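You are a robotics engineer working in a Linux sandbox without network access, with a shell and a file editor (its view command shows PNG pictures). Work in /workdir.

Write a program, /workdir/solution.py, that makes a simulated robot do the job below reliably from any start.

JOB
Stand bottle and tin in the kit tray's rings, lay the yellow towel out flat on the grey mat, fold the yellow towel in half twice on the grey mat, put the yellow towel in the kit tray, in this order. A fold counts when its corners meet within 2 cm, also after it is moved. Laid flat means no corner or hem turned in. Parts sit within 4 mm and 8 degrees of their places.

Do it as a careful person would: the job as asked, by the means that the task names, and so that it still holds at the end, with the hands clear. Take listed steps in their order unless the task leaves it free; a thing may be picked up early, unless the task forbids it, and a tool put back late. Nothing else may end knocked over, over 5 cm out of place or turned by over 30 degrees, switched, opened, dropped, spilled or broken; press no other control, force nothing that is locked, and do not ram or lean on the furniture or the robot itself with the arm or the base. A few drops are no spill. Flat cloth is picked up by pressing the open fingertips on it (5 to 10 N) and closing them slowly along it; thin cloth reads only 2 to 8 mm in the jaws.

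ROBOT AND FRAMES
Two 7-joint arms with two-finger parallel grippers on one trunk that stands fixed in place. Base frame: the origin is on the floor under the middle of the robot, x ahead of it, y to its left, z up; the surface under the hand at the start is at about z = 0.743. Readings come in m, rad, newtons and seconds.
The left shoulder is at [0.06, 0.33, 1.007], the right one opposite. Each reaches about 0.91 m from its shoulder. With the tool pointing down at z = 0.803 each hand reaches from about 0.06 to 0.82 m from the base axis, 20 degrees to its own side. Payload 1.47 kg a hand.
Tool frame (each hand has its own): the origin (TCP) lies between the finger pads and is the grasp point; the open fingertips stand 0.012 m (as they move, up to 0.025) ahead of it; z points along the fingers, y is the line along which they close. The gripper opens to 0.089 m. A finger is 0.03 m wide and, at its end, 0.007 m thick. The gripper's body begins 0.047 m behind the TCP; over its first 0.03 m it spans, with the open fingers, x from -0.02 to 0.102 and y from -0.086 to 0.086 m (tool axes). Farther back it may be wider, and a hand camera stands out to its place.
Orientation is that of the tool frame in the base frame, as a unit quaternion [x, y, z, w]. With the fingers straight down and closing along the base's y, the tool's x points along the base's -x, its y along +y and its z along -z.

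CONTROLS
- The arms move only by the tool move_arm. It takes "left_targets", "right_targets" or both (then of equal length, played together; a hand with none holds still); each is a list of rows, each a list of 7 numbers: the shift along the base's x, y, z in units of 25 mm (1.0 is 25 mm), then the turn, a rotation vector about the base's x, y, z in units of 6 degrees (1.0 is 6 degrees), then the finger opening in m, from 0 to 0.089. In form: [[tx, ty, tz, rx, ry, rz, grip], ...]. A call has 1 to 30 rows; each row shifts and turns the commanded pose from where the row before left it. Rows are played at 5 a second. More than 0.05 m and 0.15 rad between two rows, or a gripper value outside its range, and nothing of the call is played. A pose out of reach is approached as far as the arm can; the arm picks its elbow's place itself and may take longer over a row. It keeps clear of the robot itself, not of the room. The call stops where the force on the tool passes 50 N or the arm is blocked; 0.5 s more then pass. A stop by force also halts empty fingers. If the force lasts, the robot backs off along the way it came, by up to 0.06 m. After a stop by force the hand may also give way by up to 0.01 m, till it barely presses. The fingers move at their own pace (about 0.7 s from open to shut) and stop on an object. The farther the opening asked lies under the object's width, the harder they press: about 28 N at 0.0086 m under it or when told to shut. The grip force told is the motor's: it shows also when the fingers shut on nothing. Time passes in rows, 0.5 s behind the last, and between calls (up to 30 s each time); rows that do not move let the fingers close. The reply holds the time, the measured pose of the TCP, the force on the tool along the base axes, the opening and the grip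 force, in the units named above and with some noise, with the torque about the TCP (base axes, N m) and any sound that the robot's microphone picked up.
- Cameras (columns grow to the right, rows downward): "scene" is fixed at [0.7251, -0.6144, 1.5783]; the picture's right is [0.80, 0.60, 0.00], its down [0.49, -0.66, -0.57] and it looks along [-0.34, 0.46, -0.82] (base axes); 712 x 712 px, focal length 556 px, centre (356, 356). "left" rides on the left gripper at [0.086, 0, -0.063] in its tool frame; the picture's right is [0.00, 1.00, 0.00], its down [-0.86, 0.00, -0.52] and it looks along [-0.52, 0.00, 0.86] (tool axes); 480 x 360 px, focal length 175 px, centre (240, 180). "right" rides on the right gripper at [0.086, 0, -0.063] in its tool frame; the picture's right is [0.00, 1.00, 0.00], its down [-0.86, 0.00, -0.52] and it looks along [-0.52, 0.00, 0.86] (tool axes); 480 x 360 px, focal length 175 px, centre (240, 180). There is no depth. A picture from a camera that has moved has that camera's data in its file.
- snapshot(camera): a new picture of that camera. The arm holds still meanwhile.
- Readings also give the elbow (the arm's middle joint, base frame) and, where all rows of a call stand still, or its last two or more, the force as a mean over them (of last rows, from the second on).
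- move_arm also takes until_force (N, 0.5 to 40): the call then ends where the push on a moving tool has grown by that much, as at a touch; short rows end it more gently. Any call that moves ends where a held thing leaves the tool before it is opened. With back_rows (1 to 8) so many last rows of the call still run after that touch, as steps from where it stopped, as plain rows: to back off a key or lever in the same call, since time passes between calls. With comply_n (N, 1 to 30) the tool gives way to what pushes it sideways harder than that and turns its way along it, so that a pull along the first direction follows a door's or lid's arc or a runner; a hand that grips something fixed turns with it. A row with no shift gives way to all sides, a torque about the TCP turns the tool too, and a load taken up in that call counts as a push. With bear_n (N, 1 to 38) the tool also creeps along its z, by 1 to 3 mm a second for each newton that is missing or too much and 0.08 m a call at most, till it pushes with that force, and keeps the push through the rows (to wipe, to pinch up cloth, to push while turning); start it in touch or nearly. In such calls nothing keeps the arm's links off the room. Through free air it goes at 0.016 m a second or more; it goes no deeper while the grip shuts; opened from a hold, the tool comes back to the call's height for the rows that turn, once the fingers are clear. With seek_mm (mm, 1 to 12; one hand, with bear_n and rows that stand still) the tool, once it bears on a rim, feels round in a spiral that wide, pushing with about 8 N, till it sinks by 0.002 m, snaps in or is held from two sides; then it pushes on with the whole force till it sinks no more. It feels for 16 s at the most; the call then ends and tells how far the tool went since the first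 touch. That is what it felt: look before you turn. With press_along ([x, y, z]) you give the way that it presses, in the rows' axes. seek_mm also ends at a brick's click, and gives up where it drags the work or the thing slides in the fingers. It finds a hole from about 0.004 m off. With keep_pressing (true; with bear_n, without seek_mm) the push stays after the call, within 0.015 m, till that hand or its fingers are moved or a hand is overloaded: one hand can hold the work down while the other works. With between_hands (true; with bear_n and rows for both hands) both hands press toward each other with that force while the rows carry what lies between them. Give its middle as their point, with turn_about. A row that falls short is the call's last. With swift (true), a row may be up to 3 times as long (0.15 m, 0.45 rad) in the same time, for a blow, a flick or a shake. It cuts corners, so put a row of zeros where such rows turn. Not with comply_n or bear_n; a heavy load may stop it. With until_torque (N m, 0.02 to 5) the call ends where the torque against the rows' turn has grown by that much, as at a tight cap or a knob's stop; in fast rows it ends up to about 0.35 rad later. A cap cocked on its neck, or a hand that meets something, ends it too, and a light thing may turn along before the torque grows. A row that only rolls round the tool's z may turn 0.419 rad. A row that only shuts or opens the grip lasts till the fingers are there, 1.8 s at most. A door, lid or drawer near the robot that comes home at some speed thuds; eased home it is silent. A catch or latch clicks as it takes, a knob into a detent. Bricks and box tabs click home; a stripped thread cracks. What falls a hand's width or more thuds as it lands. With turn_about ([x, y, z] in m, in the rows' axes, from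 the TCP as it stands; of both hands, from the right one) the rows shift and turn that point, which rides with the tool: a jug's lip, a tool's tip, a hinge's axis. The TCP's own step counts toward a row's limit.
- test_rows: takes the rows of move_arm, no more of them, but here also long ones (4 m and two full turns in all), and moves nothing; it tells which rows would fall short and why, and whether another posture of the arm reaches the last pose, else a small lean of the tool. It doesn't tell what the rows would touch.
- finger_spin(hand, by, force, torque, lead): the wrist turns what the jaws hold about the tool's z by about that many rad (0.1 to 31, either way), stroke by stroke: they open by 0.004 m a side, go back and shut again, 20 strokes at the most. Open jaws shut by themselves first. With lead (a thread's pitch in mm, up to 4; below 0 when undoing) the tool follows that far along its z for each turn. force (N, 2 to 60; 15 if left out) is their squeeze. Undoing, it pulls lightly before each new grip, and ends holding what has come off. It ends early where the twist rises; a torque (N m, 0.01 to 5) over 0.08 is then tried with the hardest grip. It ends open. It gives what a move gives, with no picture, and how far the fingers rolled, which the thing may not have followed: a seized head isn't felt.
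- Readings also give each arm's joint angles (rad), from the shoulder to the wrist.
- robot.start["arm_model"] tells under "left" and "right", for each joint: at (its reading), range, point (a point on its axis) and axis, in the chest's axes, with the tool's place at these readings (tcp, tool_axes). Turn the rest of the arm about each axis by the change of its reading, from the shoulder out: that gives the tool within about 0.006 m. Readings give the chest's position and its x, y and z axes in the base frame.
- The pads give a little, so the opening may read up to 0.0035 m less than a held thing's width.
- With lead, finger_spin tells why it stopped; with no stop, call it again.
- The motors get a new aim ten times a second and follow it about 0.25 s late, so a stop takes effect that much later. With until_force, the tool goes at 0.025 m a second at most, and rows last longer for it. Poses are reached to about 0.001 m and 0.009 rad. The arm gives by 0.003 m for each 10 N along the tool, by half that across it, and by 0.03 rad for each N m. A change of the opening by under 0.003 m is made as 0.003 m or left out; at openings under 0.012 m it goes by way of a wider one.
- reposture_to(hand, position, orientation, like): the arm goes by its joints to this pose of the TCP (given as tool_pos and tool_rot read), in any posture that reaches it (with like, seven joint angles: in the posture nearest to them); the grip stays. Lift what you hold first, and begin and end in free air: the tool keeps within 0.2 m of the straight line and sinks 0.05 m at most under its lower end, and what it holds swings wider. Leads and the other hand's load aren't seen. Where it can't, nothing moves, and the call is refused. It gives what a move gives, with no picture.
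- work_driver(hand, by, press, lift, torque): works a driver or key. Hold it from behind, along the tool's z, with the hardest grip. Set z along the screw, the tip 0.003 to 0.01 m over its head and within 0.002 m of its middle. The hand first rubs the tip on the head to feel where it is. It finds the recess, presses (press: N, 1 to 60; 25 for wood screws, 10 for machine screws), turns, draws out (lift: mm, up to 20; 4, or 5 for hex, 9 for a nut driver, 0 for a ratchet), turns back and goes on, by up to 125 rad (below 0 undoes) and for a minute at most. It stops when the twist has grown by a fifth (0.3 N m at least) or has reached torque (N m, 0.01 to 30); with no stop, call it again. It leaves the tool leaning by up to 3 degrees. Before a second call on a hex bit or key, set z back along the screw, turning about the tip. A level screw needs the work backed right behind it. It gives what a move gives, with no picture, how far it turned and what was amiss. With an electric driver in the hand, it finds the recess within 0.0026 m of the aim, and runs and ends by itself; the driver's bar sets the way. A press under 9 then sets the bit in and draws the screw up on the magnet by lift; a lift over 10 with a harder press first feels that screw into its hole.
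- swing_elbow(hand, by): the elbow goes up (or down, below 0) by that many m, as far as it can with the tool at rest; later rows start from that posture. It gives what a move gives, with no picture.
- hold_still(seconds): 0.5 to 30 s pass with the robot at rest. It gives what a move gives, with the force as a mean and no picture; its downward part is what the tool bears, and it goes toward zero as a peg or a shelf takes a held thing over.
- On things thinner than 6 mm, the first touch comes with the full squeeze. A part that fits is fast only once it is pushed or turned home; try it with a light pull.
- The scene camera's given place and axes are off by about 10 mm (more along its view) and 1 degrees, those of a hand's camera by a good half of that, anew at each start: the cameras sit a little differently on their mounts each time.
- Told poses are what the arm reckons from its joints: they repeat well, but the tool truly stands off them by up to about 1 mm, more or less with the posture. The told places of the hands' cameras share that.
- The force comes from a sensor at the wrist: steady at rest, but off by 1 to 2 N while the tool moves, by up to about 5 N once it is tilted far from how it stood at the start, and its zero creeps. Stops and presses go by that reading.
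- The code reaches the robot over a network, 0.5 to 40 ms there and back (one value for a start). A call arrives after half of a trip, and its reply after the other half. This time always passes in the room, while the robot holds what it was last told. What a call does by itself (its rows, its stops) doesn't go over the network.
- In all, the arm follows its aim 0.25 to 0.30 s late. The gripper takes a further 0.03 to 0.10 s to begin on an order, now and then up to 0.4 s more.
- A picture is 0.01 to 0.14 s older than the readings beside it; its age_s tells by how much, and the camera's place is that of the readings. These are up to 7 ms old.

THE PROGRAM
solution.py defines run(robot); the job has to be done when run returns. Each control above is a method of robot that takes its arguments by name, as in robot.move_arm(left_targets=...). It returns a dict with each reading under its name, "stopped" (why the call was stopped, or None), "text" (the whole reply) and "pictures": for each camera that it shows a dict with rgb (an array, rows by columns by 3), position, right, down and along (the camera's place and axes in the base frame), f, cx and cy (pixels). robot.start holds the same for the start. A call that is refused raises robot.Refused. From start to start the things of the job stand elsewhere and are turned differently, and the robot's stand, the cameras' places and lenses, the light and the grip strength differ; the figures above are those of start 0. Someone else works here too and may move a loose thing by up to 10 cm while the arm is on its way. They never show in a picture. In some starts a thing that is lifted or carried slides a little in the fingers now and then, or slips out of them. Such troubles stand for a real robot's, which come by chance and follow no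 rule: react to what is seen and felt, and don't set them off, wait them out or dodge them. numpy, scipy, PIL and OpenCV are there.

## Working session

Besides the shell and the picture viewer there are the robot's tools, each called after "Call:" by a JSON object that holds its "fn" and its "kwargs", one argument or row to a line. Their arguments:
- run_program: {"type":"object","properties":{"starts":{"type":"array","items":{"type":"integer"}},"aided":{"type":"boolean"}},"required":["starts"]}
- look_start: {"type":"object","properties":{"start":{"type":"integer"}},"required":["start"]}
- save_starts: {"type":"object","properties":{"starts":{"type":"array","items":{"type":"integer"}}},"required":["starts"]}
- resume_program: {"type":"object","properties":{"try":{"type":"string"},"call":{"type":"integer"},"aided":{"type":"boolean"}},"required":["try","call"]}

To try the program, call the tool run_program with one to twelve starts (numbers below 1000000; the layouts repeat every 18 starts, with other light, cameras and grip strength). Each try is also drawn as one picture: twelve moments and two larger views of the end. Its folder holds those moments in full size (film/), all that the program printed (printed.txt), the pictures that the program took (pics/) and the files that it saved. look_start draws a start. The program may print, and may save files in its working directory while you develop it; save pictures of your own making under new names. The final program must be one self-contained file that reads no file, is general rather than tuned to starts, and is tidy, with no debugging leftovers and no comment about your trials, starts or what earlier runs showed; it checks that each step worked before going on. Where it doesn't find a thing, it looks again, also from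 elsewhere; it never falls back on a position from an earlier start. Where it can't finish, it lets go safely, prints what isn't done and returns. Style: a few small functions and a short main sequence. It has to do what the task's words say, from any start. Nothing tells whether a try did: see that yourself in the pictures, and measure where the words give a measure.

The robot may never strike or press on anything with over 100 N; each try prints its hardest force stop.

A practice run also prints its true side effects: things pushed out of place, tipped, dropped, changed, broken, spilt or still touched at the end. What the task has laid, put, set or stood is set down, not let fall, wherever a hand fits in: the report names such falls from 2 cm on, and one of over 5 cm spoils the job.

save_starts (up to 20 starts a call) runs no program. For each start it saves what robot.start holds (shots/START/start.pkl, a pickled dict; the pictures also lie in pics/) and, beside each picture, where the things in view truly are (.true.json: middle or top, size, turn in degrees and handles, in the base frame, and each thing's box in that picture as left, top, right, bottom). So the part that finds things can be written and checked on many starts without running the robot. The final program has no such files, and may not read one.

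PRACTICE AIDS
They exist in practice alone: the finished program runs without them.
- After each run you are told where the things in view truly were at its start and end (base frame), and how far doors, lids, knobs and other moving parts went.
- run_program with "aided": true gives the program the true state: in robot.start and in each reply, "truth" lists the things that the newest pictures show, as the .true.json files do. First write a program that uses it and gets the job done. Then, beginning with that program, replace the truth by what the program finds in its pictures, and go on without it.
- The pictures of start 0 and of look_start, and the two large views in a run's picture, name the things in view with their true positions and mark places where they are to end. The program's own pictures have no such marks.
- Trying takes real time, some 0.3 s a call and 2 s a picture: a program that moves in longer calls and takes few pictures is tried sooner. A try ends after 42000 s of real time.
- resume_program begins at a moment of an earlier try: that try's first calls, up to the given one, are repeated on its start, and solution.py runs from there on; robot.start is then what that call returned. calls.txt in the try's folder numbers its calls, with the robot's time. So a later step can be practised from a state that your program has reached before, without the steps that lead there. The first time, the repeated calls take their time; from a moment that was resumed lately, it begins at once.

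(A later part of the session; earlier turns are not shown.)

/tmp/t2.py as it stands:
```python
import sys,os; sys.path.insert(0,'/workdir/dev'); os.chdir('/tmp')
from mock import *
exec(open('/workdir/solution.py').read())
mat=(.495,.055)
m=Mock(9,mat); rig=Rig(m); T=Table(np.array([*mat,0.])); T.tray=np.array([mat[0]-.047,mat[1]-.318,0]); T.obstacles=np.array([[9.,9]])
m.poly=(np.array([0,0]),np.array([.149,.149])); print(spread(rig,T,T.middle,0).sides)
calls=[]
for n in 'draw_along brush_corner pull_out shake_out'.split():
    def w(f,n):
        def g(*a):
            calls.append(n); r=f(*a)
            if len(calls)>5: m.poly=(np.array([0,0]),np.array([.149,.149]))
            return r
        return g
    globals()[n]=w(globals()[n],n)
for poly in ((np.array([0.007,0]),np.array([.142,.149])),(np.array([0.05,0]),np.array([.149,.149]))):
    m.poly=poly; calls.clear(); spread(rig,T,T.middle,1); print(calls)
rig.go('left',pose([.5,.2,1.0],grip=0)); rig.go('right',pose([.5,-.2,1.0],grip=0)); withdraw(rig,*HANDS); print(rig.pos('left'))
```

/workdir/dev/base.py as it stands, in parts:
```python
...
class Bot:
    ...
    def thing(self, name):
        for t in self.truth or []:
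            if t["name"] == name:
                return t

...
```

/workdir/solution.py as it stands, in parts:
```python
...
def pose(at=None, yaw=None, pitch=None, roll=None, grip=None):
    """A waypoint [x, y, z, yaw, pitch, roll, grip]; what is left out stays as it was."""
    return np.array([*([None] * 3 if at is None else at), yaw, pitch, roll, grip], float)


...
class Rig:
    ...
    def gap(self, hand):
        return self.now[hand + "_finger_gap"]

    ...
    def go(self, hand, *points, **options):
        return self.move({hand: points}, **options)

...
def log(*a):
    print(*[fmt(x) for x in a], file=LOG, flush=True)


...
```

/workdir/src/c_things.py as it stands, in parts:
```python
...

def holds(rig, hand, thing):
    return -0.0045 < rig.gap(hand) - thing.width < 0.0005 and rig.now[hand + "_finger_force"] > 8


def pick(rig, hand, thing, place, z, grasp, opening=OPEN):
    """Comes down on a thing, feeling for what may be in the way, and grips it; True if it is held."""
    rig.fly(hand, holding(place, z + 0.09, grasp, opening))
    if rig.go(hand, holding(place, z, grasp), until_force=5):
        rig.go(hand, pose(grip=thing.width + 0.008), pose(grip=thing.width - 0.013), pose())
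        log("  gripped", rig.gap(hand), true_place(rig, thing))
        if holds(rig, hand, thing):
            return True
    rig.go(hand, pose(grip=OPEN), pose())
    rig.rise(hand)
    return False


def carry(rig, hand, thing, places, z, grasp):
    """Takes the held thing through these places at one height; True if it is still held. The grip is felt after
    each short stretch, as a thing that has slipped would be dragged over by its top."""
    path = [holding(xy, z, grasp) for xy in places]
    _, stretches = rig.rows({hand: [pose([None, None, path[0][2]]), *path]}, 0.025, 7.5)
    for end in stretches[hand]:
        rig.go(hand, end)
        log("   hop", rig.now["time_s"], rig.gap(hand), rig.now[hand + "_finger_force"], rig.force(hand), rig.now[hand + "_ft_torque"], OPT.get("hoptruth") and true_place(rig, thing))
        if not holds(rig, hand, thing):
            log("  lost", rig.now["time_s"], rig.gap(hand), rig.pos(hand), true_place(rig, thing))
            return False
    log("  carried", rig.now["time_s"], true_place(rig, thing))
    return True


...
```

```bash
cd /workdir; for s in 96 56; do echo "== $s"; cut -c1-170 runs/109_start$s/log.txt; done; for r in 105 107 108; do echo $r carries $(cat runs/${r}_start*/log.txt | grep -cE "carried|  lost") ; done
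```

```text
== 96
mat [.5948 -.1456] .0471 [[.548 -.463 .744] -90.0]
located bottle left [.7732 .0804] None [true [.773 .082] .74 0]
  gripped .0425 [true [.773 .082] .74 0]
   hop 63.1 .036 13.7 [-2.0 .6 3.7] [-.02 -.13 .] [true [.78 .08] .74 0]
  lost 63.1 .036 [.7711 .0816 .8566] [true [.78 .08] .74 0]
located bottle left [.7808 .0786] None [true [.781 .08] .74 0]
  gripped .0428 [true [.781 .08] .74 0]
   hop 81.7 .0425 28.4 [-.9 .7 -3.3] [-.1 -.16 -.03] [true [.78 .08] .761 0]
   hop 83.3 .0425 27.7 [-1. .5 -1.6] [-.09 -.13 -.03] [true [.765 .064] .768 0]
   hop 84.2 .0425 28.0 [-.8 -.1 -1.5] [. -.09 .01] [true [.748 .048] .765 0]
TROUBLE the watchdog ended it
== 56
mat [.5445 .0062] .1776 [[.498 -.313 .744] -90.0]
located bottle left [.6906 .2374] None [true [.691 .237] .74 0]
  gripped .0424 [true [.691 .237] .74 0]
   hop 62.9 .0424 27.9 [.4 . -1.4] [. .05 -.01] [true [.69 .238] .764 0]
   hop 63.8 .0424 27.8 [.4 -.3 -1.3] [.04 .06 -.01] [true [.674 .218] .763 0]
   hop 64.8 .0424 27.5 [.2 -.1 -1.3] [. .03 -.01] [true [.658 .2] .765 0]
   hop 65.7 .0424 28.1 [.1 .1 -1.8] [-.02 .03 .] [true [.643 .181] .764 0]
   hop 66.7 .0424 28.2 [.4 -.1 -1.4] [.02 .06 .] [true [.626 .162] .764 0]
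   hop 67.6 .0424 28.3 [-.3 -.2 -1.6] [.03 -.03 -.01] [true [.609 .144] .764 0]
   hop 68.4 .0424 27.7 [.4 .5 -1.2] [-.05 .05 -.01] [true [.594 .126] .765 0]
   hop 69.2 .0424 28.0 [.1 .8 -1.6] [-.09 .01 .] [true [.576 .106] .764 0]
   hop 70.2 .0424 27.6 [.4 .2 -1.4] [-.04 .06 -.01] [true [.561 .087] .764 0]
   hop 71.1 .0424 27.7 [.3 -.6 -1.5] [.08 .06 -.01] [true [.544 .069] .765 0]
   hop 72.1 .0424 28.5 [.1 . -1.7] [. .03 .] [true [.529 .051] .764 0]
   hop 73.0 .0424 28.0 [. -.3 -1.4] [.04 .01 -.01] [true [.513 .032] .764 0]
   hop 74.0 .0424 28.1 [.2 -.1 -1.4] [. .03 .] [true [.496 .014] .765 0]
   hop 74.9 .0424 27.8 [.5 -.1 -1.5] [.01 .08 .] [true [.48 -.005] .764 0]
   hop 75.8 .0424 27.9 [.7 -.1 -1.4] [.03 .08 .] [true [.465 -.025] .765 0]
  carried 75.8 [true [.464 -.025] .764 0]
  lowered [-.0008 -.0002 .0035]
TROUBLE the watchdog ended it
105 carries 79
107 carries 104
108 carries 95
```

```bash
cd /workdir; python3 - <<'E'
p='src/c_things.py'; s=open(p).read()
s=''.join(l for l in s.splitlines(True) if 'log("   hop"' not in l)
old=s[s.index('def holds('):s.index('def pick(')]
new='''def holds(rig, hand, thing):
    """Whether the thing is in the jaws. A thing that only slides also spoils a reading, so a bad one is repeated."""
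    def gripped():
        return -0.0045 < rig.gap(hand) - thing.width < 0.0005 and rig.now[hand + "_finger_force"] > 8

    return gripped() or rig.go(hand, pose()) and gripped()


'''
s=s.replace(old,new)
open(p,'w').write(s)
E
python3 dev/final.py; awk 'length>120{print FILENAME": "FNR}' solution.py; python3 -m pyflakes solution.py 2>&1 | head; python3 /tmp/t2.py; diff sol_106.py solution.py
```

```text
[] 1254
python3.13: No module named pyflakes
[0.29764447 0.298      0.29758054 0.29800001]
['draw_along', 'draw_along', 'draw_along', 'draw_along', 'shake_out', 'draw_along']
['draw_along', 'draw_along', 'draw_along', 'draw_along', 'shake_out', 'draw_along']
[0.5   0.2   0.895]
18a19
> WRIST = 0.2715                      # from the fingertips to the wrist
62c63
<     x, y, z = point - rot.apply([0, 0, 0.2715]) - SHOULDER[hand]
---
>     x, y, z = point - rot.apply([0, 0, WRIST]) - SHOULDER[hand]
387,388c388,389
< def patches(view, table, thing, level):
<     """The middles of the patches of a thing's colour on the table, the largest first, if they lie at that level."""
---
> def patches(view, thing, level):
>     """The middles of the patches of a thing's colour, the largest first, if they lie at that level."""
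392,393c393
<     return [np.array(centre) for centre, size, _ in boxes if max(size) < 2.2 * thing.width
<             and table.local(view.ground(view.pixels([*centre, level]), TABLE_Z))[0] > TABLE_EDGE]
---
>     return [np.array(centre) for centre, size, _ in boxes if max(size) < 2.2 * thing.width]
397,398c397,400
<     """Where a thing is, or None; exact if it stands straight under the camera."""
<     return next(iter(patches(view, table, thing, MAT_Z + thing.top)), None)
---
>     """Where on the table a thing is, or None; exact if it stands straight under the camera."""
>     level = MAT_Z + thing.top
>     return next((xy for xy in patches(view, thing, level)
>                  if table.local(view.ground(view.pixels([*xy, level]), TABLE_Z))[0] > TABLE_EDGE), None)
401,402c403,405
< def bottle_lying(view, table, place):
<     """From above, a lying bottle shows both red ends. Gives the place to hold it and the way to its cap, or None."""
---
> def bottle_lying(view, place):
>     """From above, a lying bottle shows both red ends, one of which may jut over the table's edge.
>     Gives the place to hold it and the way to its cap, or None."""
404c407
<     ends = patches(view, table, BOTTLE, level)[:2]
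---
>     ends = [xy for xy in patches(view, BOTTLE, level) if np.linalg.norm(xy - place) < 0.12][:2]
412c415
< def tin_lying(view, table, place):
---
> def tin_lying(view, place):
544c547
<                 lying = thing.lying(view, table, place)
---
>                 lying = thing.lying(view, place)
550c553,557
<     return -0.0045 < rig.gap(hand) - thing.width < 0.0015 and rig.now[hand + "_finger_force"] > 8
---
>     """Whether the thing is in the jaws. A thing that only slides also spoils a reading, so a bad one is repeated."""
>     def gripped():
>         return -0.0045 < rig.gap(hand) - thing.width < 0.0005 and rig.now[hand + "_finger_force"] > 8
> 
>     return gripped() or rig.go(hand, pose()) and gripped()
566c573,574
<     """Takes the held thing through these places at one height; True if it is still held."""
---
>     """Takes the held thing through these places at one height; True if it is still held. The grip is felt after
>     each short stretch, as a thing that has slipped would be dragged over by its top."""
568,569c576,581
<     rig.go(hand, pose([None, None, path[0][2]]), *path, step=0.025)
<     return holds(rig, hand, thing)
---
>     _, stretches = rig.rows({hand: [pose([None, None, path[0][2]]), *path]}, 0.025, 7.5)
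>     for end in stretches[hand]:
>         rig.go(hand, end)
>         if not holds(rig, hand, thing):
>             return False
>     return True
610c622,623
<     leaning toward that top; otherwise the thing is only laid where this hand can take it so."""
---
>     leaning toward that top. Where the wrist would be out of reach or close to the trunk, the thing is only laid
>     where this hand can take it so."""
613,614c626,631
<     pitches = (25, 0, -20, -40) if hand == "right" else (0, -20, 25, -40)
<     pitch = next((p for p in pitches if reaches(hand, [*place, 0.8], turned(yaw, p))), 25)
---
> 
>     def fits(pitch):
>         rot = turned(yaw, pitch)
>         return reaches(hand, [*place, 0.8], rot) and place[0] - rot.apply([0, 0, WRIST])[0] > 0.19
> 
>     pitch = next(filter(fits, (25, 0, -20, -40) if hand == "right" else (0, -20, 25, -40)), 25)
676c693,695
<         if ring is not None and slid < 40 + 0.06 * gripped.sum() and carry(rig, "right", thing, [ring], high, grasp):
---
>         if slid > 40 + 0.3 * gripped.sum():
>             high += 0.025           # its foot may now hang lower than the tray's walls
>         elif ring is not None and slid < 40 + 0.06 * gripped.sum() and carry(rig, "right", thing, [ring], high, grasp):
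```

```bash
cd /workdir; cat src/d_outline.py | grep -vE '^\s*(log|mark|note)\(' | head -330
```

```text
# ---------------------------------------------------------------- the towel's outline

TOWEL, BITE = 0.298, 0.016          # the towel's side; how much of its fold is taken to move it
Corner = namedtuple("Corner", "xy run arms doubt")


def outline_in(view, near, z):
    """The towel's outline, anticlockwise in steps of 1 mm, and whether all of it is in sight; or None."""
    plan = Plan(near, 0.8, 0.001)
    colours = view.colours(plan.xy, z)
    mask = cv2.morphologyEx(np.uint8(has(yellowness, colours * [1.04, 1.04, 0.96])), cv2.MORPH_CLOSE, np.ones((3, 3)))
    rims = cv2.findContours(mask, cv2.RETR_EXTERNAL, cv2.CHAIN_APPROX_NONE)[0]
    rim = max(rims, key=cv2.contourArea, default=None)
    if rim is None or cv2.contourArea(rim) < 1500:
        return None, False
    cells = tuple(rim[:, 0, ::-1].T)
    whole = np.mean(ndimage.binary_dilation(np.isnan(colours[..., 0]), iterations=3, border_value=1)[cells]) < 0.005
    line = ndimage.gaussian_filter1d(plan.xy[cells], 1.5, axis=0, mode="wrap")
    run = np.cumsum(np.linalg.norm(line - np.roll(line, 1, 0), axis=1))
    line = np.stack([np.interp(np.arange(0, run[-1], 0.001), run, part, period=run[-1]) for part in line.T], 1)
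    return line[::1 if cv2.contourArea(np.float32(line), True) > 0 else -1], whole


def corners_of(view, line, z):
    """The pointed places of an outline. A true corner is square, has straight hems and lies smooth."""
    back, on = np.roll(line, 22, 0) - line, np.roll(line, -22, 0) - line
    angle, corners = (bearing(back.T) - bearing(on.T)) % 360, []
    for i in np.flatnonzero((angle < 145) & (angle == ndimage.minimum_filter1d(angle, 31, mode="wrap"))):
        hems = [line[(i + way * np.arange(5, 36)) % len(line)] for way in (1, -1)]
        arms = np.array([unit(hem[16:26].mean(0) - hem[:8].mean(0)) for hem in hems])
        bend = max(np.ptp(hem @ across(arm)) for hem, arm in zip(hems, arms))
        wedge = line[i] + np.moveaxis(np.mgrid[0.006:0.035:0.002, 0.006:0.035:0.002], 0, -1) @ arms
        shade = view.colours(wedge, z)[..., :2].sum(-1)
        rough = np.nan_to_num(np.std(shade) / np.mean(shade), nan=0.2)
        corners.append(Corner(line[i], i * 0.001, arms, abs(angle[i] - 95) / 12 + bend / 0.003 + rough / 0.08))
    return corners


class Sheet:
    """The four straight sides that fit an outline. Its corners run near right, far right, far left, near left.
    blunt: the length of outline within the last 5 mm of each corner. ragged: how uneven the far (1) and the near (-1)
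    hem are. flaw: how far the outline strays from the sides."""

    def __init__(self, line):
        centre, _, angle = cv2.minAreaRect(np.float32(line))
        axes = heading(nearest_turn(angle, 0, 90) + np.array([0, 90]))
        local = (line - centre) @ axes
        half, sides = np.abs(local).max(0), []
        for k, sign in ((0, -1), (1, -1), (0, 1), (1, 1)):
            spots = np.linspace(-0.8, 0.8, 33) * half[1 - k]
            reach = [(sign * local[abs(local[:, 1 - k] - spot) < 0.002, k]).max() for spot in spots]
            slope, offset = siegelslopes(reach, spots)
            sides.append([*(np.eye(2)[k] * sign - np.eye(2)[1 - k] * slope), offset])
        pairs = np.stack([sides, np.roll(sides, -1, 0)], 1)
        self.corners = centre + np.linalg.solve(pairs[..., :2], pairs[..., 2:])[..., 0] @ axes.T
        self.middle = self.corners.mean(0)
        self.near, self.right, self.far, self.left = (self.corners + np.roll(self.corners, 1, 0)) / 2
        self.size = np.linalg.norm([self.far - self.near, self.left - self.right], axis=1)
        self.sides = np.linalg.norm(self.corners - np.roll(self.corners, 1, 0), axis=1)
        border = np.concatenate(np.linspace(self.corners, np.roll(self.corners, 1, 0), 60))
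        reach = line @ np.transpose([unit(corner - self.middle) for corner in self.corners])
        self.blunt = 0.001 * np.sum(reach > reach.max(0) - 0.005, 0)
        ahead, aside = ((line - self.middle) @ heading(bearing(self.far - self.near) + np.array([0, 90]))).T
        inner, end = ahead[abs(aside) < self.size[1] / 2 - 0.006], self.size[0] / 2
        self.ragged = {side: np.ptp(np.append(inner[side * inner > end - 0.03], side * end)) for side in (1, -1)}
        self.flaw = max(KDTree(line).query(border)[0].max(), KDTree(border).query(line)[0].max())


def is_neat(sheet, halves, slack=0.01):
    """Whether the outline is that of the towel halved so often each way, with no layer standing out."""
    return max(*np.abs(sheet.sides - TOWEL / np.tile(halves[::-1], 2)), sheet.flaw) < slack


def is_wrinkled(view, sheet):
    """Whether the folded towel shows a dark groove, which draws the upper corners in unseen by the outline."""
    inner = sheet.middle + 0.85 * (sheet.corners - sheet.middle)
    grid = np.linspace(np.linspace(*inner[[0, 3]], 128), np.linspace(*inner[[1, 2]], 128), 128)
    shade = ndimage.gaussian_filter(view.colours(grid, MAT_Z + 0.004)[..., :2].sum(-1), 1.5)
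    return np.max(ndimage.grey_closing(shade, 15) / shade) > 1.22


def see_towel(rig, table, near, z=MAT_Z + 0.001, height=0.40):
    """Looks down on the towel, first where it is expected and then all over the table. Gives the view and outline."""
    places = [near] + [table.at(*place) for place in ((0, 0), (-0.05, 0.3), (-0.05, -0.3), (0.1, 0.45), (0.15, 0.15))]
    for place in places:
        for _ in range(3):
            hand = "left" if table.local(place)[1] > -0.04 else "right"
            rig.park(OTHER[hand])
            view = rig.look_from(hand, [place[0] - 0.02, place[1], z + height], -15)
            line, whole = outline_in(view, place, z)
            if line is None:
                break
            if whole:
                return view, line
            place, height = (line.min(0) + line.max(0)) / 2, min(height + 0.05, 0.48)
        else:
            return view, line
    raise Trouble("the towel was not found")
```

```bash
cd /workdir; cat src/e_towel.py | grep -vE '^\s*(log|mark|note)\(|#D$'
```

```text
# ---------------------------------------------------------------- holding the towel

def leaning(yaw, lean):
    """The yaw, pitch and roll that swing the fingertips by the lean along the base's x and y."""
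    return yaw, *np.dot(lean, heading([yaw, yaw + 90]))


def tips_at(xy, z, angles, grip=None):
    return pose(np.array([*xy, z]) - turned(*angles).apply([0, 0, TIP]), *angles, grip)


def tips(hand, xy, z, yaw, grip=None, lean=(0, 0), way=None):
    """The waypoint that puts the fingertips at a place. Where the arm is too short for it, the hand leans
    further, along the given way or else away from its shoulder."""
    out = np.asarray(xy) - SHOULDER[hand][:2]
    way = unit(out) if way is None else way * np.sign(way @ out)
    for more in range(0, 50, 2):
        angles = leaning(yaw, lean + more * way)
        if reaches(hand, [*xy, z], turned(*angles)):
            break
    return tips_at(xy, z, angles, grip)


def shifted(rig, hand, xy=(0, 0), z=0.0, grip=None):
    return pose(rig.pos(hand) + [*xy, z], grip=grip)


def has_cloth(rig, hands, layers=1):
    return all(rig.gap(h) > 0.0022 * layers - 0.0012 for h in hands)


def bearing_down(rig, ways, push, **options):
    return rig.move(ways, bear_n=push, press_along=[0, 0, -1], **options)


def touch_down(rig, spots, grip):
    """Presses both fingertips of each hand on the cloth. spots: hand -> (place, yaw)."""
    def at(z):
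        return {h: [tips(h, xy, z, yaw, grip, way=heading(yaw))] for h, (xy, yaw) in spots.items()}

    if not rig.move(at(0.785), step=0.03):
        return False
    rig.move(at(0.747), until_force=6)
    bearing_down(rig, {h: [pose()] * 4 for h in spots}, 7)
    return True


def shutting(opening):
    return [pose(grip=g) for g in (*np.linspace(opening, 0.013, 4)[1:], 0, 0)]


def pinch(rig, spots, opening=0.04):
    """Presses the open fingertips on the cloth and shuts them slowly; True if all the hands hold it."""
    for width in (opening, opening + 0.012):
        if not touch_down(rig, spots, width):
            return False
        bearing_down(rig, {h: shutting(width) for h in spots}, 7)
        spots = {h: spot for h, spot in spots.items() if not has_cloth(rig, [h])}
        if not spots:
            return True
        rig.move({h: [shifted(rig, h, z=0.04)] for h in spots})
    return False


def set_down(rig):
    """Lowers what the hands still hold till it bears."""
    hands = [h for h in HANDS if rig.grip[h] < rig.gap(h) - 0.0005]
    if hands:
        rig.move({h: [pose([None, None, 0.775])] for h in hands}, until_force=4)


def withdraw(rig, *hands):
    """Opens the jaws a little and lifts the hands off the cloth; hands that were stopped in the air come down first."""
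    if min(rig.pos(h)[2] for h in hands) > 0.81:
        set_down(rig)
    rig.move({h: [pose(grip=0.03), shifted(rig, h, z=0.12)] for h in hands}, step=0.02)


class Hold:
    """Both hands holding the cloth, on a line that runs from the right hand to the left one."""

    def __init__(self, rig, splay=0):
        left, right = ((rig.pos(h) + rig.rot(h).apply([0, 0, TIP]))[:2] for h in HANDS)
        self.rig, self.splay = rig, splay
        self.middle, self.height, self.width = (left + right) / 2, MAT_Z, np.linalg.norm(left - right)
        self.line = nearest_turn(bearing(left - right), 90)
        self.yaws = {h: 180 * round((rig.state(h)[3] - self.line) / 180) for h in HANDS}

    def carry(self, path, line=None, step=0.03):
        """Takes the middle of the line through places and heights; True if the hands get there."""
        self.line = self.line if line is None else line
        way, ways = heading(self.line + 90) if self.splay else None, {h: [] for h in HANDS}
        for self.middle, self.height in path:
            for h in HANDS:
                out = SIDE[h] * heading(self.line)
                ways[h].append(tips(h, self.middle + out * self.width / 2, self.height, self.yaws[h] + self.line,
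                                    lean=-self.splay * out, way=way))
        return self.rig.move(ways, step=step)

    def pull_taut(self):
        def tension():
            return (self.rig.force("right") - self.rig.force("left"))[:2] @ heading(self.line) / 2

        slack = tension()
        while self.width < 0.36 and tension() < slack + 1.0 and has_cloth(self.rig, HANDS):
            self.width += 0.006
            if not self.carry([(self.middle, self.height)]):
                break
        self.width -= 0.004

    def drape(self, end, way, line, run):
        """Lifts the cloth till it hangs doubled, and draws it out on the mat with the fold leading.
        True if the hands held it to the end."""
        path = ((run, 0.17), (run - 0.02, 0.125), (run - 0.10, 0.06), (run - 0.15, 0.028), (0.02, 0.02), (0, 0.01))
        path = [(end - way * back, MAT_Z + height) for back, height in path]
        self.carry([(self.middle, 0.83), (self.middle, path[0][1])])
        self.carry(path[:1], line)
        self.carry(path[1:], step=0.025)
        return has_cloth(self.rig, HANDS)


# ---------------------------------------------------------------- laying the towel flat

def room_between(places):
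    """How far the nearer hand stands beside the arm that reaches past it."""
    near, far = sorted(HANDS, key=lambda h: places[h][0])
    return SIDE[near] * across(unit(places[far] - SHOULDER[far][:2])) @ (places[near] - places[far])


def choose_corners(line, corners, crumpled):
    """The two neighbouring corners in reach that are most surely true ones, as hand -> (corner, its two hems),
    and whether they will lead away from the robot (1) or toward it (-1). The hem on the crumpled side is shunned."""
    choices = []
    for a in corners:
        for b in corners:
            hem, span = (b.run - a.run) % (len(line) * 0.001), np.linalg.norm(a.xy - b.xy)
            for first, second in (HANDS, HANDS[::-1]):
                choice = {first: (a.xy, *a.arms), second: (b.xy, *b.arms[::-1])}
                places = {h: choice[h][0] for h in HANDS}
                askew = abs(nearest_turn(bearing(places["left"] - places["right"]), 90) - 90)
                reached = room_between(places) > 0.045 and all(distance(h, places[h]) < 0.74 for h in HANDS)
                if reached and askew < 110 and span > 0.1 and hem < len(line) * 0.0005:
                    forward = 1 if first == "right" else -1
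                    doubt = a.doubt + b.doubt + abs(hem - 0.28) / 0.04 + askew / 90
                    choices.append((doubt + 4 * (forward == crumpled) - forward / 4, choice, forward))
    return min(choices, key=lambda choice: choice[0], default=(0, None, 0))[1:]


def corner_again(rig, hand, corner, hem, side):
    """Looks anew at a corner that may have been moved; gives it with its two hems."""
    view = rig.look(hand)
    line, _ = outline_in(view, corner, MAT_Z)
    near = [] if line is None else [c for c in corners_of(view, line, MAT_Z) if np.linalg.norm(c.xy - corner) < 0.09]
    if not near:
        return corner, hem, side
    best = min(near, key=lambda c: c.doubt + np.linalg.norm(c.xy - corner) / 0.02)
    return best.xy, *best.arms[::1 if hem @ across(side) < 0 else -1]


def take_corners(rig, table, choice):
    """Pinches one corner, draws it away to make room, and pinches the other. Gives the hold, or None."""
    chord = nearest_turn(bearing(choice["left"][0] - choice["right"][0]), 90)
    first, second = HANDS if chord < 90 else HANDS[::-1]
    yaw, apart = chord + 180 * (first == "left"), SIDE[first] * heading(chord)

    def spot(corner, hem, side):
        place = corner + 0.014 * hem + 0.033 * side
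        place += table.axes[:, 0] * max(0, TABLE_EDGE + 0.015 - table.local(place)[0])
        return place, yaw + np.clip(nearest_turn(bearing(across(side)) - chord, 0, 180), -40, 40)

    (place, turn), (other, _) = spot(*choice[first]), spot(*choice[second])
    room = max(0, 0.225 - np.linalg.norm(place - other))
    waiting = np.maximum(other - (room + 0.04) * apart, [0.22, -1])
    rig.fly_both({first: tips(first, place, 0.88, turn, OPEN), second: tips(second, waiting, 0.88, yaw, OPEN)})
    if not pinch(rig, {first: (place, turn)}, 0.042):
        return None
    place = place + room * apart
    rig.go(first, tips(first, place, 0.775, yaw), step=0.02)
    rig.go(second, tips(second, choice[second][0] - 0.01 * apart, 0.86, yaw))
    other, turn = spot(*corner_again(rig, second, *choice[second]))
    room = 0.21 - np.linalg.norm(place - other)
    if room > 0:
        rig.go(first, tips(first, place + room * apart, 0.775, yaw), step=0.02)
    return Hold(rig) if pinch(rig, {second: (other, turn)}, 0.042) else None


def shake_out(rig, table, choice, forward):
    """Takes the towel by two corners, lets it hang and draws it out over the mat; True if it was taken.
    The held hem ends tucked under."""
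    hold = take_corners(rig, table, choice)
    if hold:
        path = ((-0.17, 0.294), (-0.15, 0.252), (0.03, 0.072), (0.105, 0.052), (0.145, 0.024), (0.17, 0.01))
        hold.carry([(hold.middle, 0.86), (hold.middle, 1.03)])
        hold.carry([(table.at(-0.08 * forward, 0), 1.04)], table.turn + 90)
        hold.pull_taut()
        hold.carry([(table.at(ahead * forward, 0), MAT_Z + height) for ahead, height in path], step=0.025)
    withdraw(rig, *HANDS)
    return hold is not None


def pull_out(rig, table, line):
    """Takes the towel with one hand near its far left end, clear of the tray's walls and the table's edge,
    lets it hang and lays it across the mat."""
    grid = Plan(line.mean(0), 0.4, 0.005).xy.reshape(-1, 2)
    inside = [cv2.pointPolygonTest(np.float32(line), tuple(xy), True) for xy in grid]
    walls = abs(np.abs(grid - table.tray[:2]).max(1) - TRAY_SIZE / 2) - 0.015
    room = np.min([inside, walls, table.local(grid)[:, 0] - TABLE_EDGE], 0)
    place = grid[np.argmax(np.minimum(room, 0.028) + 0.01 * grid.sum(1))]
    hand = "left" if table.local(place)[1] > 0.1 else "right"
    side = SIDE[hand]
    yaw = outward(hand, place) - 150 * side
    rig.park(OTHER[hand])
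    rig.fly(hand, tips(hand, place, 0.9, yaw, OPEN))
    if pinch(rig, {hand: (place, yaw)}):
        path = ((0.13, 1.08), (0.13, 1.02), (0.10, 0.97), (-0.05, 0.81), (-0.13, 0.76))
        rig.go(hand, tips(hand, place, 1.08, yaw), step=0.03)
        rig.go(hand, *[tips(hand, table.at(0, left * side), z, 15 * side) for left, z in path], step=0.03)
    withdraw(rig, hand)


def rub(rig, strokes, way):
    """Presses the fingertips on the cloth and draws it along. strokes: hand -> (start, end).
    Leaning fingers would dig in, so a hand that pushes toward the end of its reach presses further back."""
    for hand, (start, end) in strokes.items():
        if way @ (end - SHOULDER[hand][:2]) > 0:
            strokes[hand] = np.array([start, end]) - way * max(0, 1.15 * (distance(hand, end) - UPRIGHT))
    angles = {h: tips(h, max(ends, key=lambda xy: distance(h, xy)), 0.83,
                      nearest_turn(bearing(way) + 90, 180 + 90 * SIDE[h], 180))[3:6] for h, ends in strokes.items()}

    def at(z):
        return {h: tips_at(start, z, angles[h], 0.013) for h, (start, _) in strokes.items()}

    rig.fly_both(at(0.83))
    rig.move({h: [p] for h, p in at(0.765).items()}, step=0.03)
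    rig.move({h: [p] for h, p in at(0.745).items()}, until_force=5)
    bearing_down(rig, {h: [pose()] * 4 for h in strokes}, 6)
    rig.move({h: [shifted(rig, h, z=-0.001), shifted(rig, h, end - start, -0.001)]
              for h, (start, end) in strokes.items()}, step=0.01)
    rig.move({h: [shifted(rig, h, z=0.09)] for h in strokes}, step=0.03)


def draw_along(rig, table, sheet, forward, hem, inset=0.018):
    """Draws the towel by the corners of its far (1) or near (-1) hem till that is so far from the mat's middle.
    This unrolls the other hem."""
    left, right = sheet.corners[[2, 1] if forward > 0 else [3, 0]]
    way, along = forward * table.axes[:, 0], unit(left - right)
    half = min(np.linalg.norm(left - right) + 0.02, TOWEL) / 2
    rub(rig, {h: (corner - SIDE[h] * 0.024 * along - inset * way,
                  table.at(forward * (hem - inset), SIDE[h] * (half - 0.024)))
              for h, corner in zip(HANDS, (left, right))}, way)


def brush_corner(rig, sheet, k):
    """Sweeps outward just above a corner, which turns back a tip that is folded over."""
    hand, out = "left" if k > 1 else "right", unit(sheet.corners[k] - sheet.middle)
    start, yaw = sheet.corners[k] - 0.045 * out, nearest_turn(bearing(out) + 90, 180 * SIDE[hand], 180)
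    angles = tips(hand, sheet.corners[k], 0.80, yaw)[3:6]
    rig.park(OTHER[hand])
    rig.fly(hand, tips_at(start, 0.80, angles, 0))
    rig.go(hand, tips_at(start, 0.76, angles), step=0.02)
    rig.go(hand, tips_at(start, 0.74, angles), until_force=2, step=0.004)
    rig.go(hand, shifted(rig, hand, z=0.003))
    rig.go(hand, shifted(rig, hand, 0.045 * out), until_force=5, step=0.005)
    rig.rise(hand, 0.83)


def lies_on_mat(table, sheet):
    return np.abs(table.local(sheet.corners)).max() < MAT_SIZE / 2 + 0.002


def spread(rig, table, near, crumpled):
    """Shakes the towel out and strokes it till it lies flat on the mat; gives its sides.
    A hem that stays tucked under is pushed off the mat, whose edge then catches it in the next stroke.
    A corner that stays turned in comes out when the towel hangs by the other hem."""
    rolled, misses, pushes, brushes = False, 0, 0, 0
    sides = (1, -1) if distance("left", table.at(0.13, 0.125)) < UPRIGHT else (1,)
    while rig.now["time_s"] < PATIENCE:
        view, line = see_towel(rig, table, near)
        sheet, near = Sheet(line), table.middle
        square = sheet.sides.min() > TOWEL - 0.009 and sheet.flaw < 0.025
        tucked = not square and all(sheet.size > [0.27, 0.285]) and sheet.flaw < 0.025
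        flat = square and sheet.flaw < 0.012 and sheet.blunt.max() < 0.03
        eared = square and sheet.blunt.max() > 0.0245 and brushes < 2
        if flat and not eared and lies_on_mat(table, sheet):
            return sheet
        worse = max((1, -1), key=lambda side: sheet.ragged[side] + 0.004 * (side == crumpled))
        if rolled and crumpled in sides and all(sheet.size > [0.235, 0.26]) and sheet.flaw < 0.03:
            draw_along(rig, table, sheet, -crumpled, 0.17)
            rolled = False
        elif eared:
            brush_corner(rig, sheet, sheet.blunt.argmax())
            brushes += 1
        elif flat and pushes < 4:
            draw_along(rig, table, sheet, 1 if table.local(sheet.middle)[0] < 0 else -1, TOWEL / 2)
            pushes += 1
        elif tucked and not rolled and worse in sides and pushes < 2:
            draw_along(rig, table, sheet, worse, 0.203, 0.04)
            rolled, crumpled, pushes, brushes = True, worse, pushes + 1, 0
        else:
            choice, forward = choose_corners(line, corners_of(view, line, MAT_Z), worse if square else crumpled)
            if choice is None or misses == 2 or table.local(line)[:, 1].min() < -0.23 or is_neat(sheet, (2, 2), 0.025):
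                pull_out(rig, table, line)
                rolled, misses, crumpled = False, 0, 1
            else:
                rolled, crumpled = shake_out(rig, table, choice, forward), forward
                misses, pushes, brushes = 0 if rolled else misses + 1, 0, 0
    raise Trouble("the towel could not be laid flat and folded in time")


# ---------------------------------------------------------------- folding and packing the towel

def fold_across(rig, table, sheet):
    """Lifts the flat towel by both ends of its middle line, so that it hangs doubled, and lays it on the mat."""
    line = bearing(sheet.left - sheet.right)
    spots = {h: (end - SIDE[h] * 0.014 * heading(line), line + 180 * (h == "left"))
             for h, end in zip(HANDS, (sheet.left, sheet.right))}
    fold = np.clip(max(table.tray[0] + TOWEL / 4, 0.47) - table.middle[0], 0, 0.12)
    rig.fly_both({h: tips(h, xy, 0.88, yaw, 0.04) for h, (xy, yaw) in spots.items()})
    held = pinch(rig, spots) and Hold(rig).drape(table.at(fold, 0), table.axes[:, 0], table.turn + 90, 0.18)
    withdraw(rig, *HANDS)
    return held


def hem_at(view, place, inward):
    """Where the towel's edge is, near a place."""
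    places = place + np.linspace(-0.01, 0.01, 5)[:, None] * across(inward)
    offsets = edges(view, places, -inward[None], MAT_Z + 0.002, 0.01, yellowness)
    return place - inward * np.median(np.nan_to_num(offsets))


def fold_along(rig, table, sheet):
    """Lifts the doubled towel by its middle line. A pinch takes only the layer that it touches, so the left hand
    first pushes the upper hem back a little and then tips its fingers' corners onto the lower one."""
    way, opening = across(unit(sheet.right - sheet.left)), 0.034

    def corner_at(hand, xy, z, lean):
        inward, (back, up) = SIDE[hand] * way, 0.0125 * heading(lean)
        yaw = bearing(way) + 180 * (hand == "right")
        return tips(hand, xy + back * inward, z + up, yaw, opening, lean * inward, across(way))

    def touch(hand, xy, lean):
        rig.go(hand, corner_at(hand, xy, 0.76, lean), step=0.02)
        rig.go(hand, corner_at(hand, xy, 0.74, lean), until_force=3, step=0.004)

    rig.fly_both({"left": corner_at("left", sheet.near - 0.01 * way, 0.80, 0),
                  "right": corner_at("right", sheet.far + 0.03 * way, 0.84, 10)})
    hem = hem_at(rig.look("left"), sheet.near, way)
    corner = hem - 0.007 * way
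    touch("left", corner, 0)
    for _ in range(3):
        short = (hem - corner) @ way + 0.0045
        if short < 0.001:
            break
        bearing_down(rig, {"left": [pose(), shifted(rig, "left", short * way)]}, 4, step=0.004)
        corner = (rig.pos("left") + rig.rot("left").apply([0.0125, 0, TIP]))[:2]
        hem = hem_at(rig.look("left"), corner, way)
    tipped = corner_at("left", corner, rig.pos("left")[2] - TIP - 0.001, 20)
    bearing_down(rig, {"left": [tipped]}, 4, step=0.015, turn=4)
    rig.go("right", corner_at("right", sheet.far + 0.005 * way, 0.79, 10))
    touch("right", hem_at(rig.look("right"), sheet.far, -way), 10)
    bearing_down(rig, {h: [pose()] * 3 + shutting(opening) for h in HANDS}, 7)
    end = table.at(table.local(sheet.middle)[0], -0.10)
    held = has_cloth(rig, HANDS, 2) and Hold(rig, 10).drape(end, -table.axes[:, 1], table.turn + 180, 0.24)
    withdraw(rig, *HANDS)
    return held


def nip(rig, fold, way):
    """Takes a small bite of a fold with the right hand, since a large one would shift the layers. The finger
    on the towel stays where it is while the other one closes in. Gives the place of the bite, or None."""
    yaw, lean, opening = bearing(way) + 90, 6 * way, 0.025
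    for _ in range(3):
        rig.fly("right", tips("right", fold, 0.82, yaw, opening, lean))
        fold = hem_at(rig.look("right"), fold, way)
        inner = fold + BITE * way
        rig.go("right", tips("right", inner - way * opening / 2, 0.77, yaw, lean=lean), step=0.02)
        rig.go("right", tips("right", inner - way * opening / 2, 0.742, yaw, lean=lean), until_force=2, step=0.004)
        rig.go("right", *[shifted(rig, "right", way * (opening - p[6]) / 2, 0, p[6]) for p in shutting(opening)])
        if has_cloth(rig, ["right"], 2):
            return inner
        withdraw(rig, "right")
    return None


def drag_to_tray(rig, table, sheet):
    """Draws the towel by its second fold over the tray's wall, so that it never hangs free."""
    locate_tray(rig, table)
    way, along = unit(sheet.left - sheet.right), heading(table.tray[2] + 90)
    start, end = nip(rig, sheet.right, way), table.in_tray(0, 0.6 * BITE - TOWEL / 4)
    if start is not None:
        path = ((start - 0.01 * way, 0.77), (start - 0.05 * way, 0.795), (end + 0.17 * along, 0.795),
                (end + 0.05 * along, 0.79), (end + 0.02 * along, 0.765), (end, 0.753))
        rig.go("right", *[tips("right", xy, z, table.tray[2] + 180) for xy, z in path], step=0.02)
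        withdraw(rig, "right")
    return start is not None


def pack_towel(rig, table):
    """Spreads, folds and packs the towel; after a step that went wrong, it is spread out again."""
    near, crumpled = table.at(-0.05, 0.3), 0
    while True:
        sheet = spread(rig, table, near, crumpled)
        for step, halves in ((fold_across, (2, 1)), (fold_along, (2, 2)), (drag_to_tray, (2, 2))):
            held = step(rig, table, sheet)
            near = table.tray[:2] if step is drag_to_tray else table.at(-0.04, -0.01)
            view, line = see_towel(rig, table, near, MAT_Z + 0.004, 0.3)
            sheet = Sheet(line)
            if not (held and is_neat(sheet, halves)):
                break
        else:
            if np.abs(sheet.corners - table.tray[:2]).max() < TRAY_SIZE / 2 and not is_wrinkled(view, sheet):
                return
        near, crumpled = sheet.middle, 1


def run(robot):
    rig = Rig(robot)
    steps = {"bottle and tin are not both in their rings": stand_in_rings,
             "the towel is not spread, folded and packed": pack_towel}
    try:
        table = survey(rig)
        for undone, step in list(steps.items()):
            step(rig, table)
            del steps[undone]
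    except (Trouble, robot.Refused) as trouble:
        print(f"Stopped, as {trouble}:", "; ".join(steps))
        set_down(rig)
        rig.move({h: [pose(grip=OPEN), pose()] for h in HANDS})
    for hand in HANDS:
        rig.park(hand)
```

```bash
cd /workdir; cp solution.py sol_110.py; rm -rf src_110; cp -r src src_110
```

```text
(no output)
```

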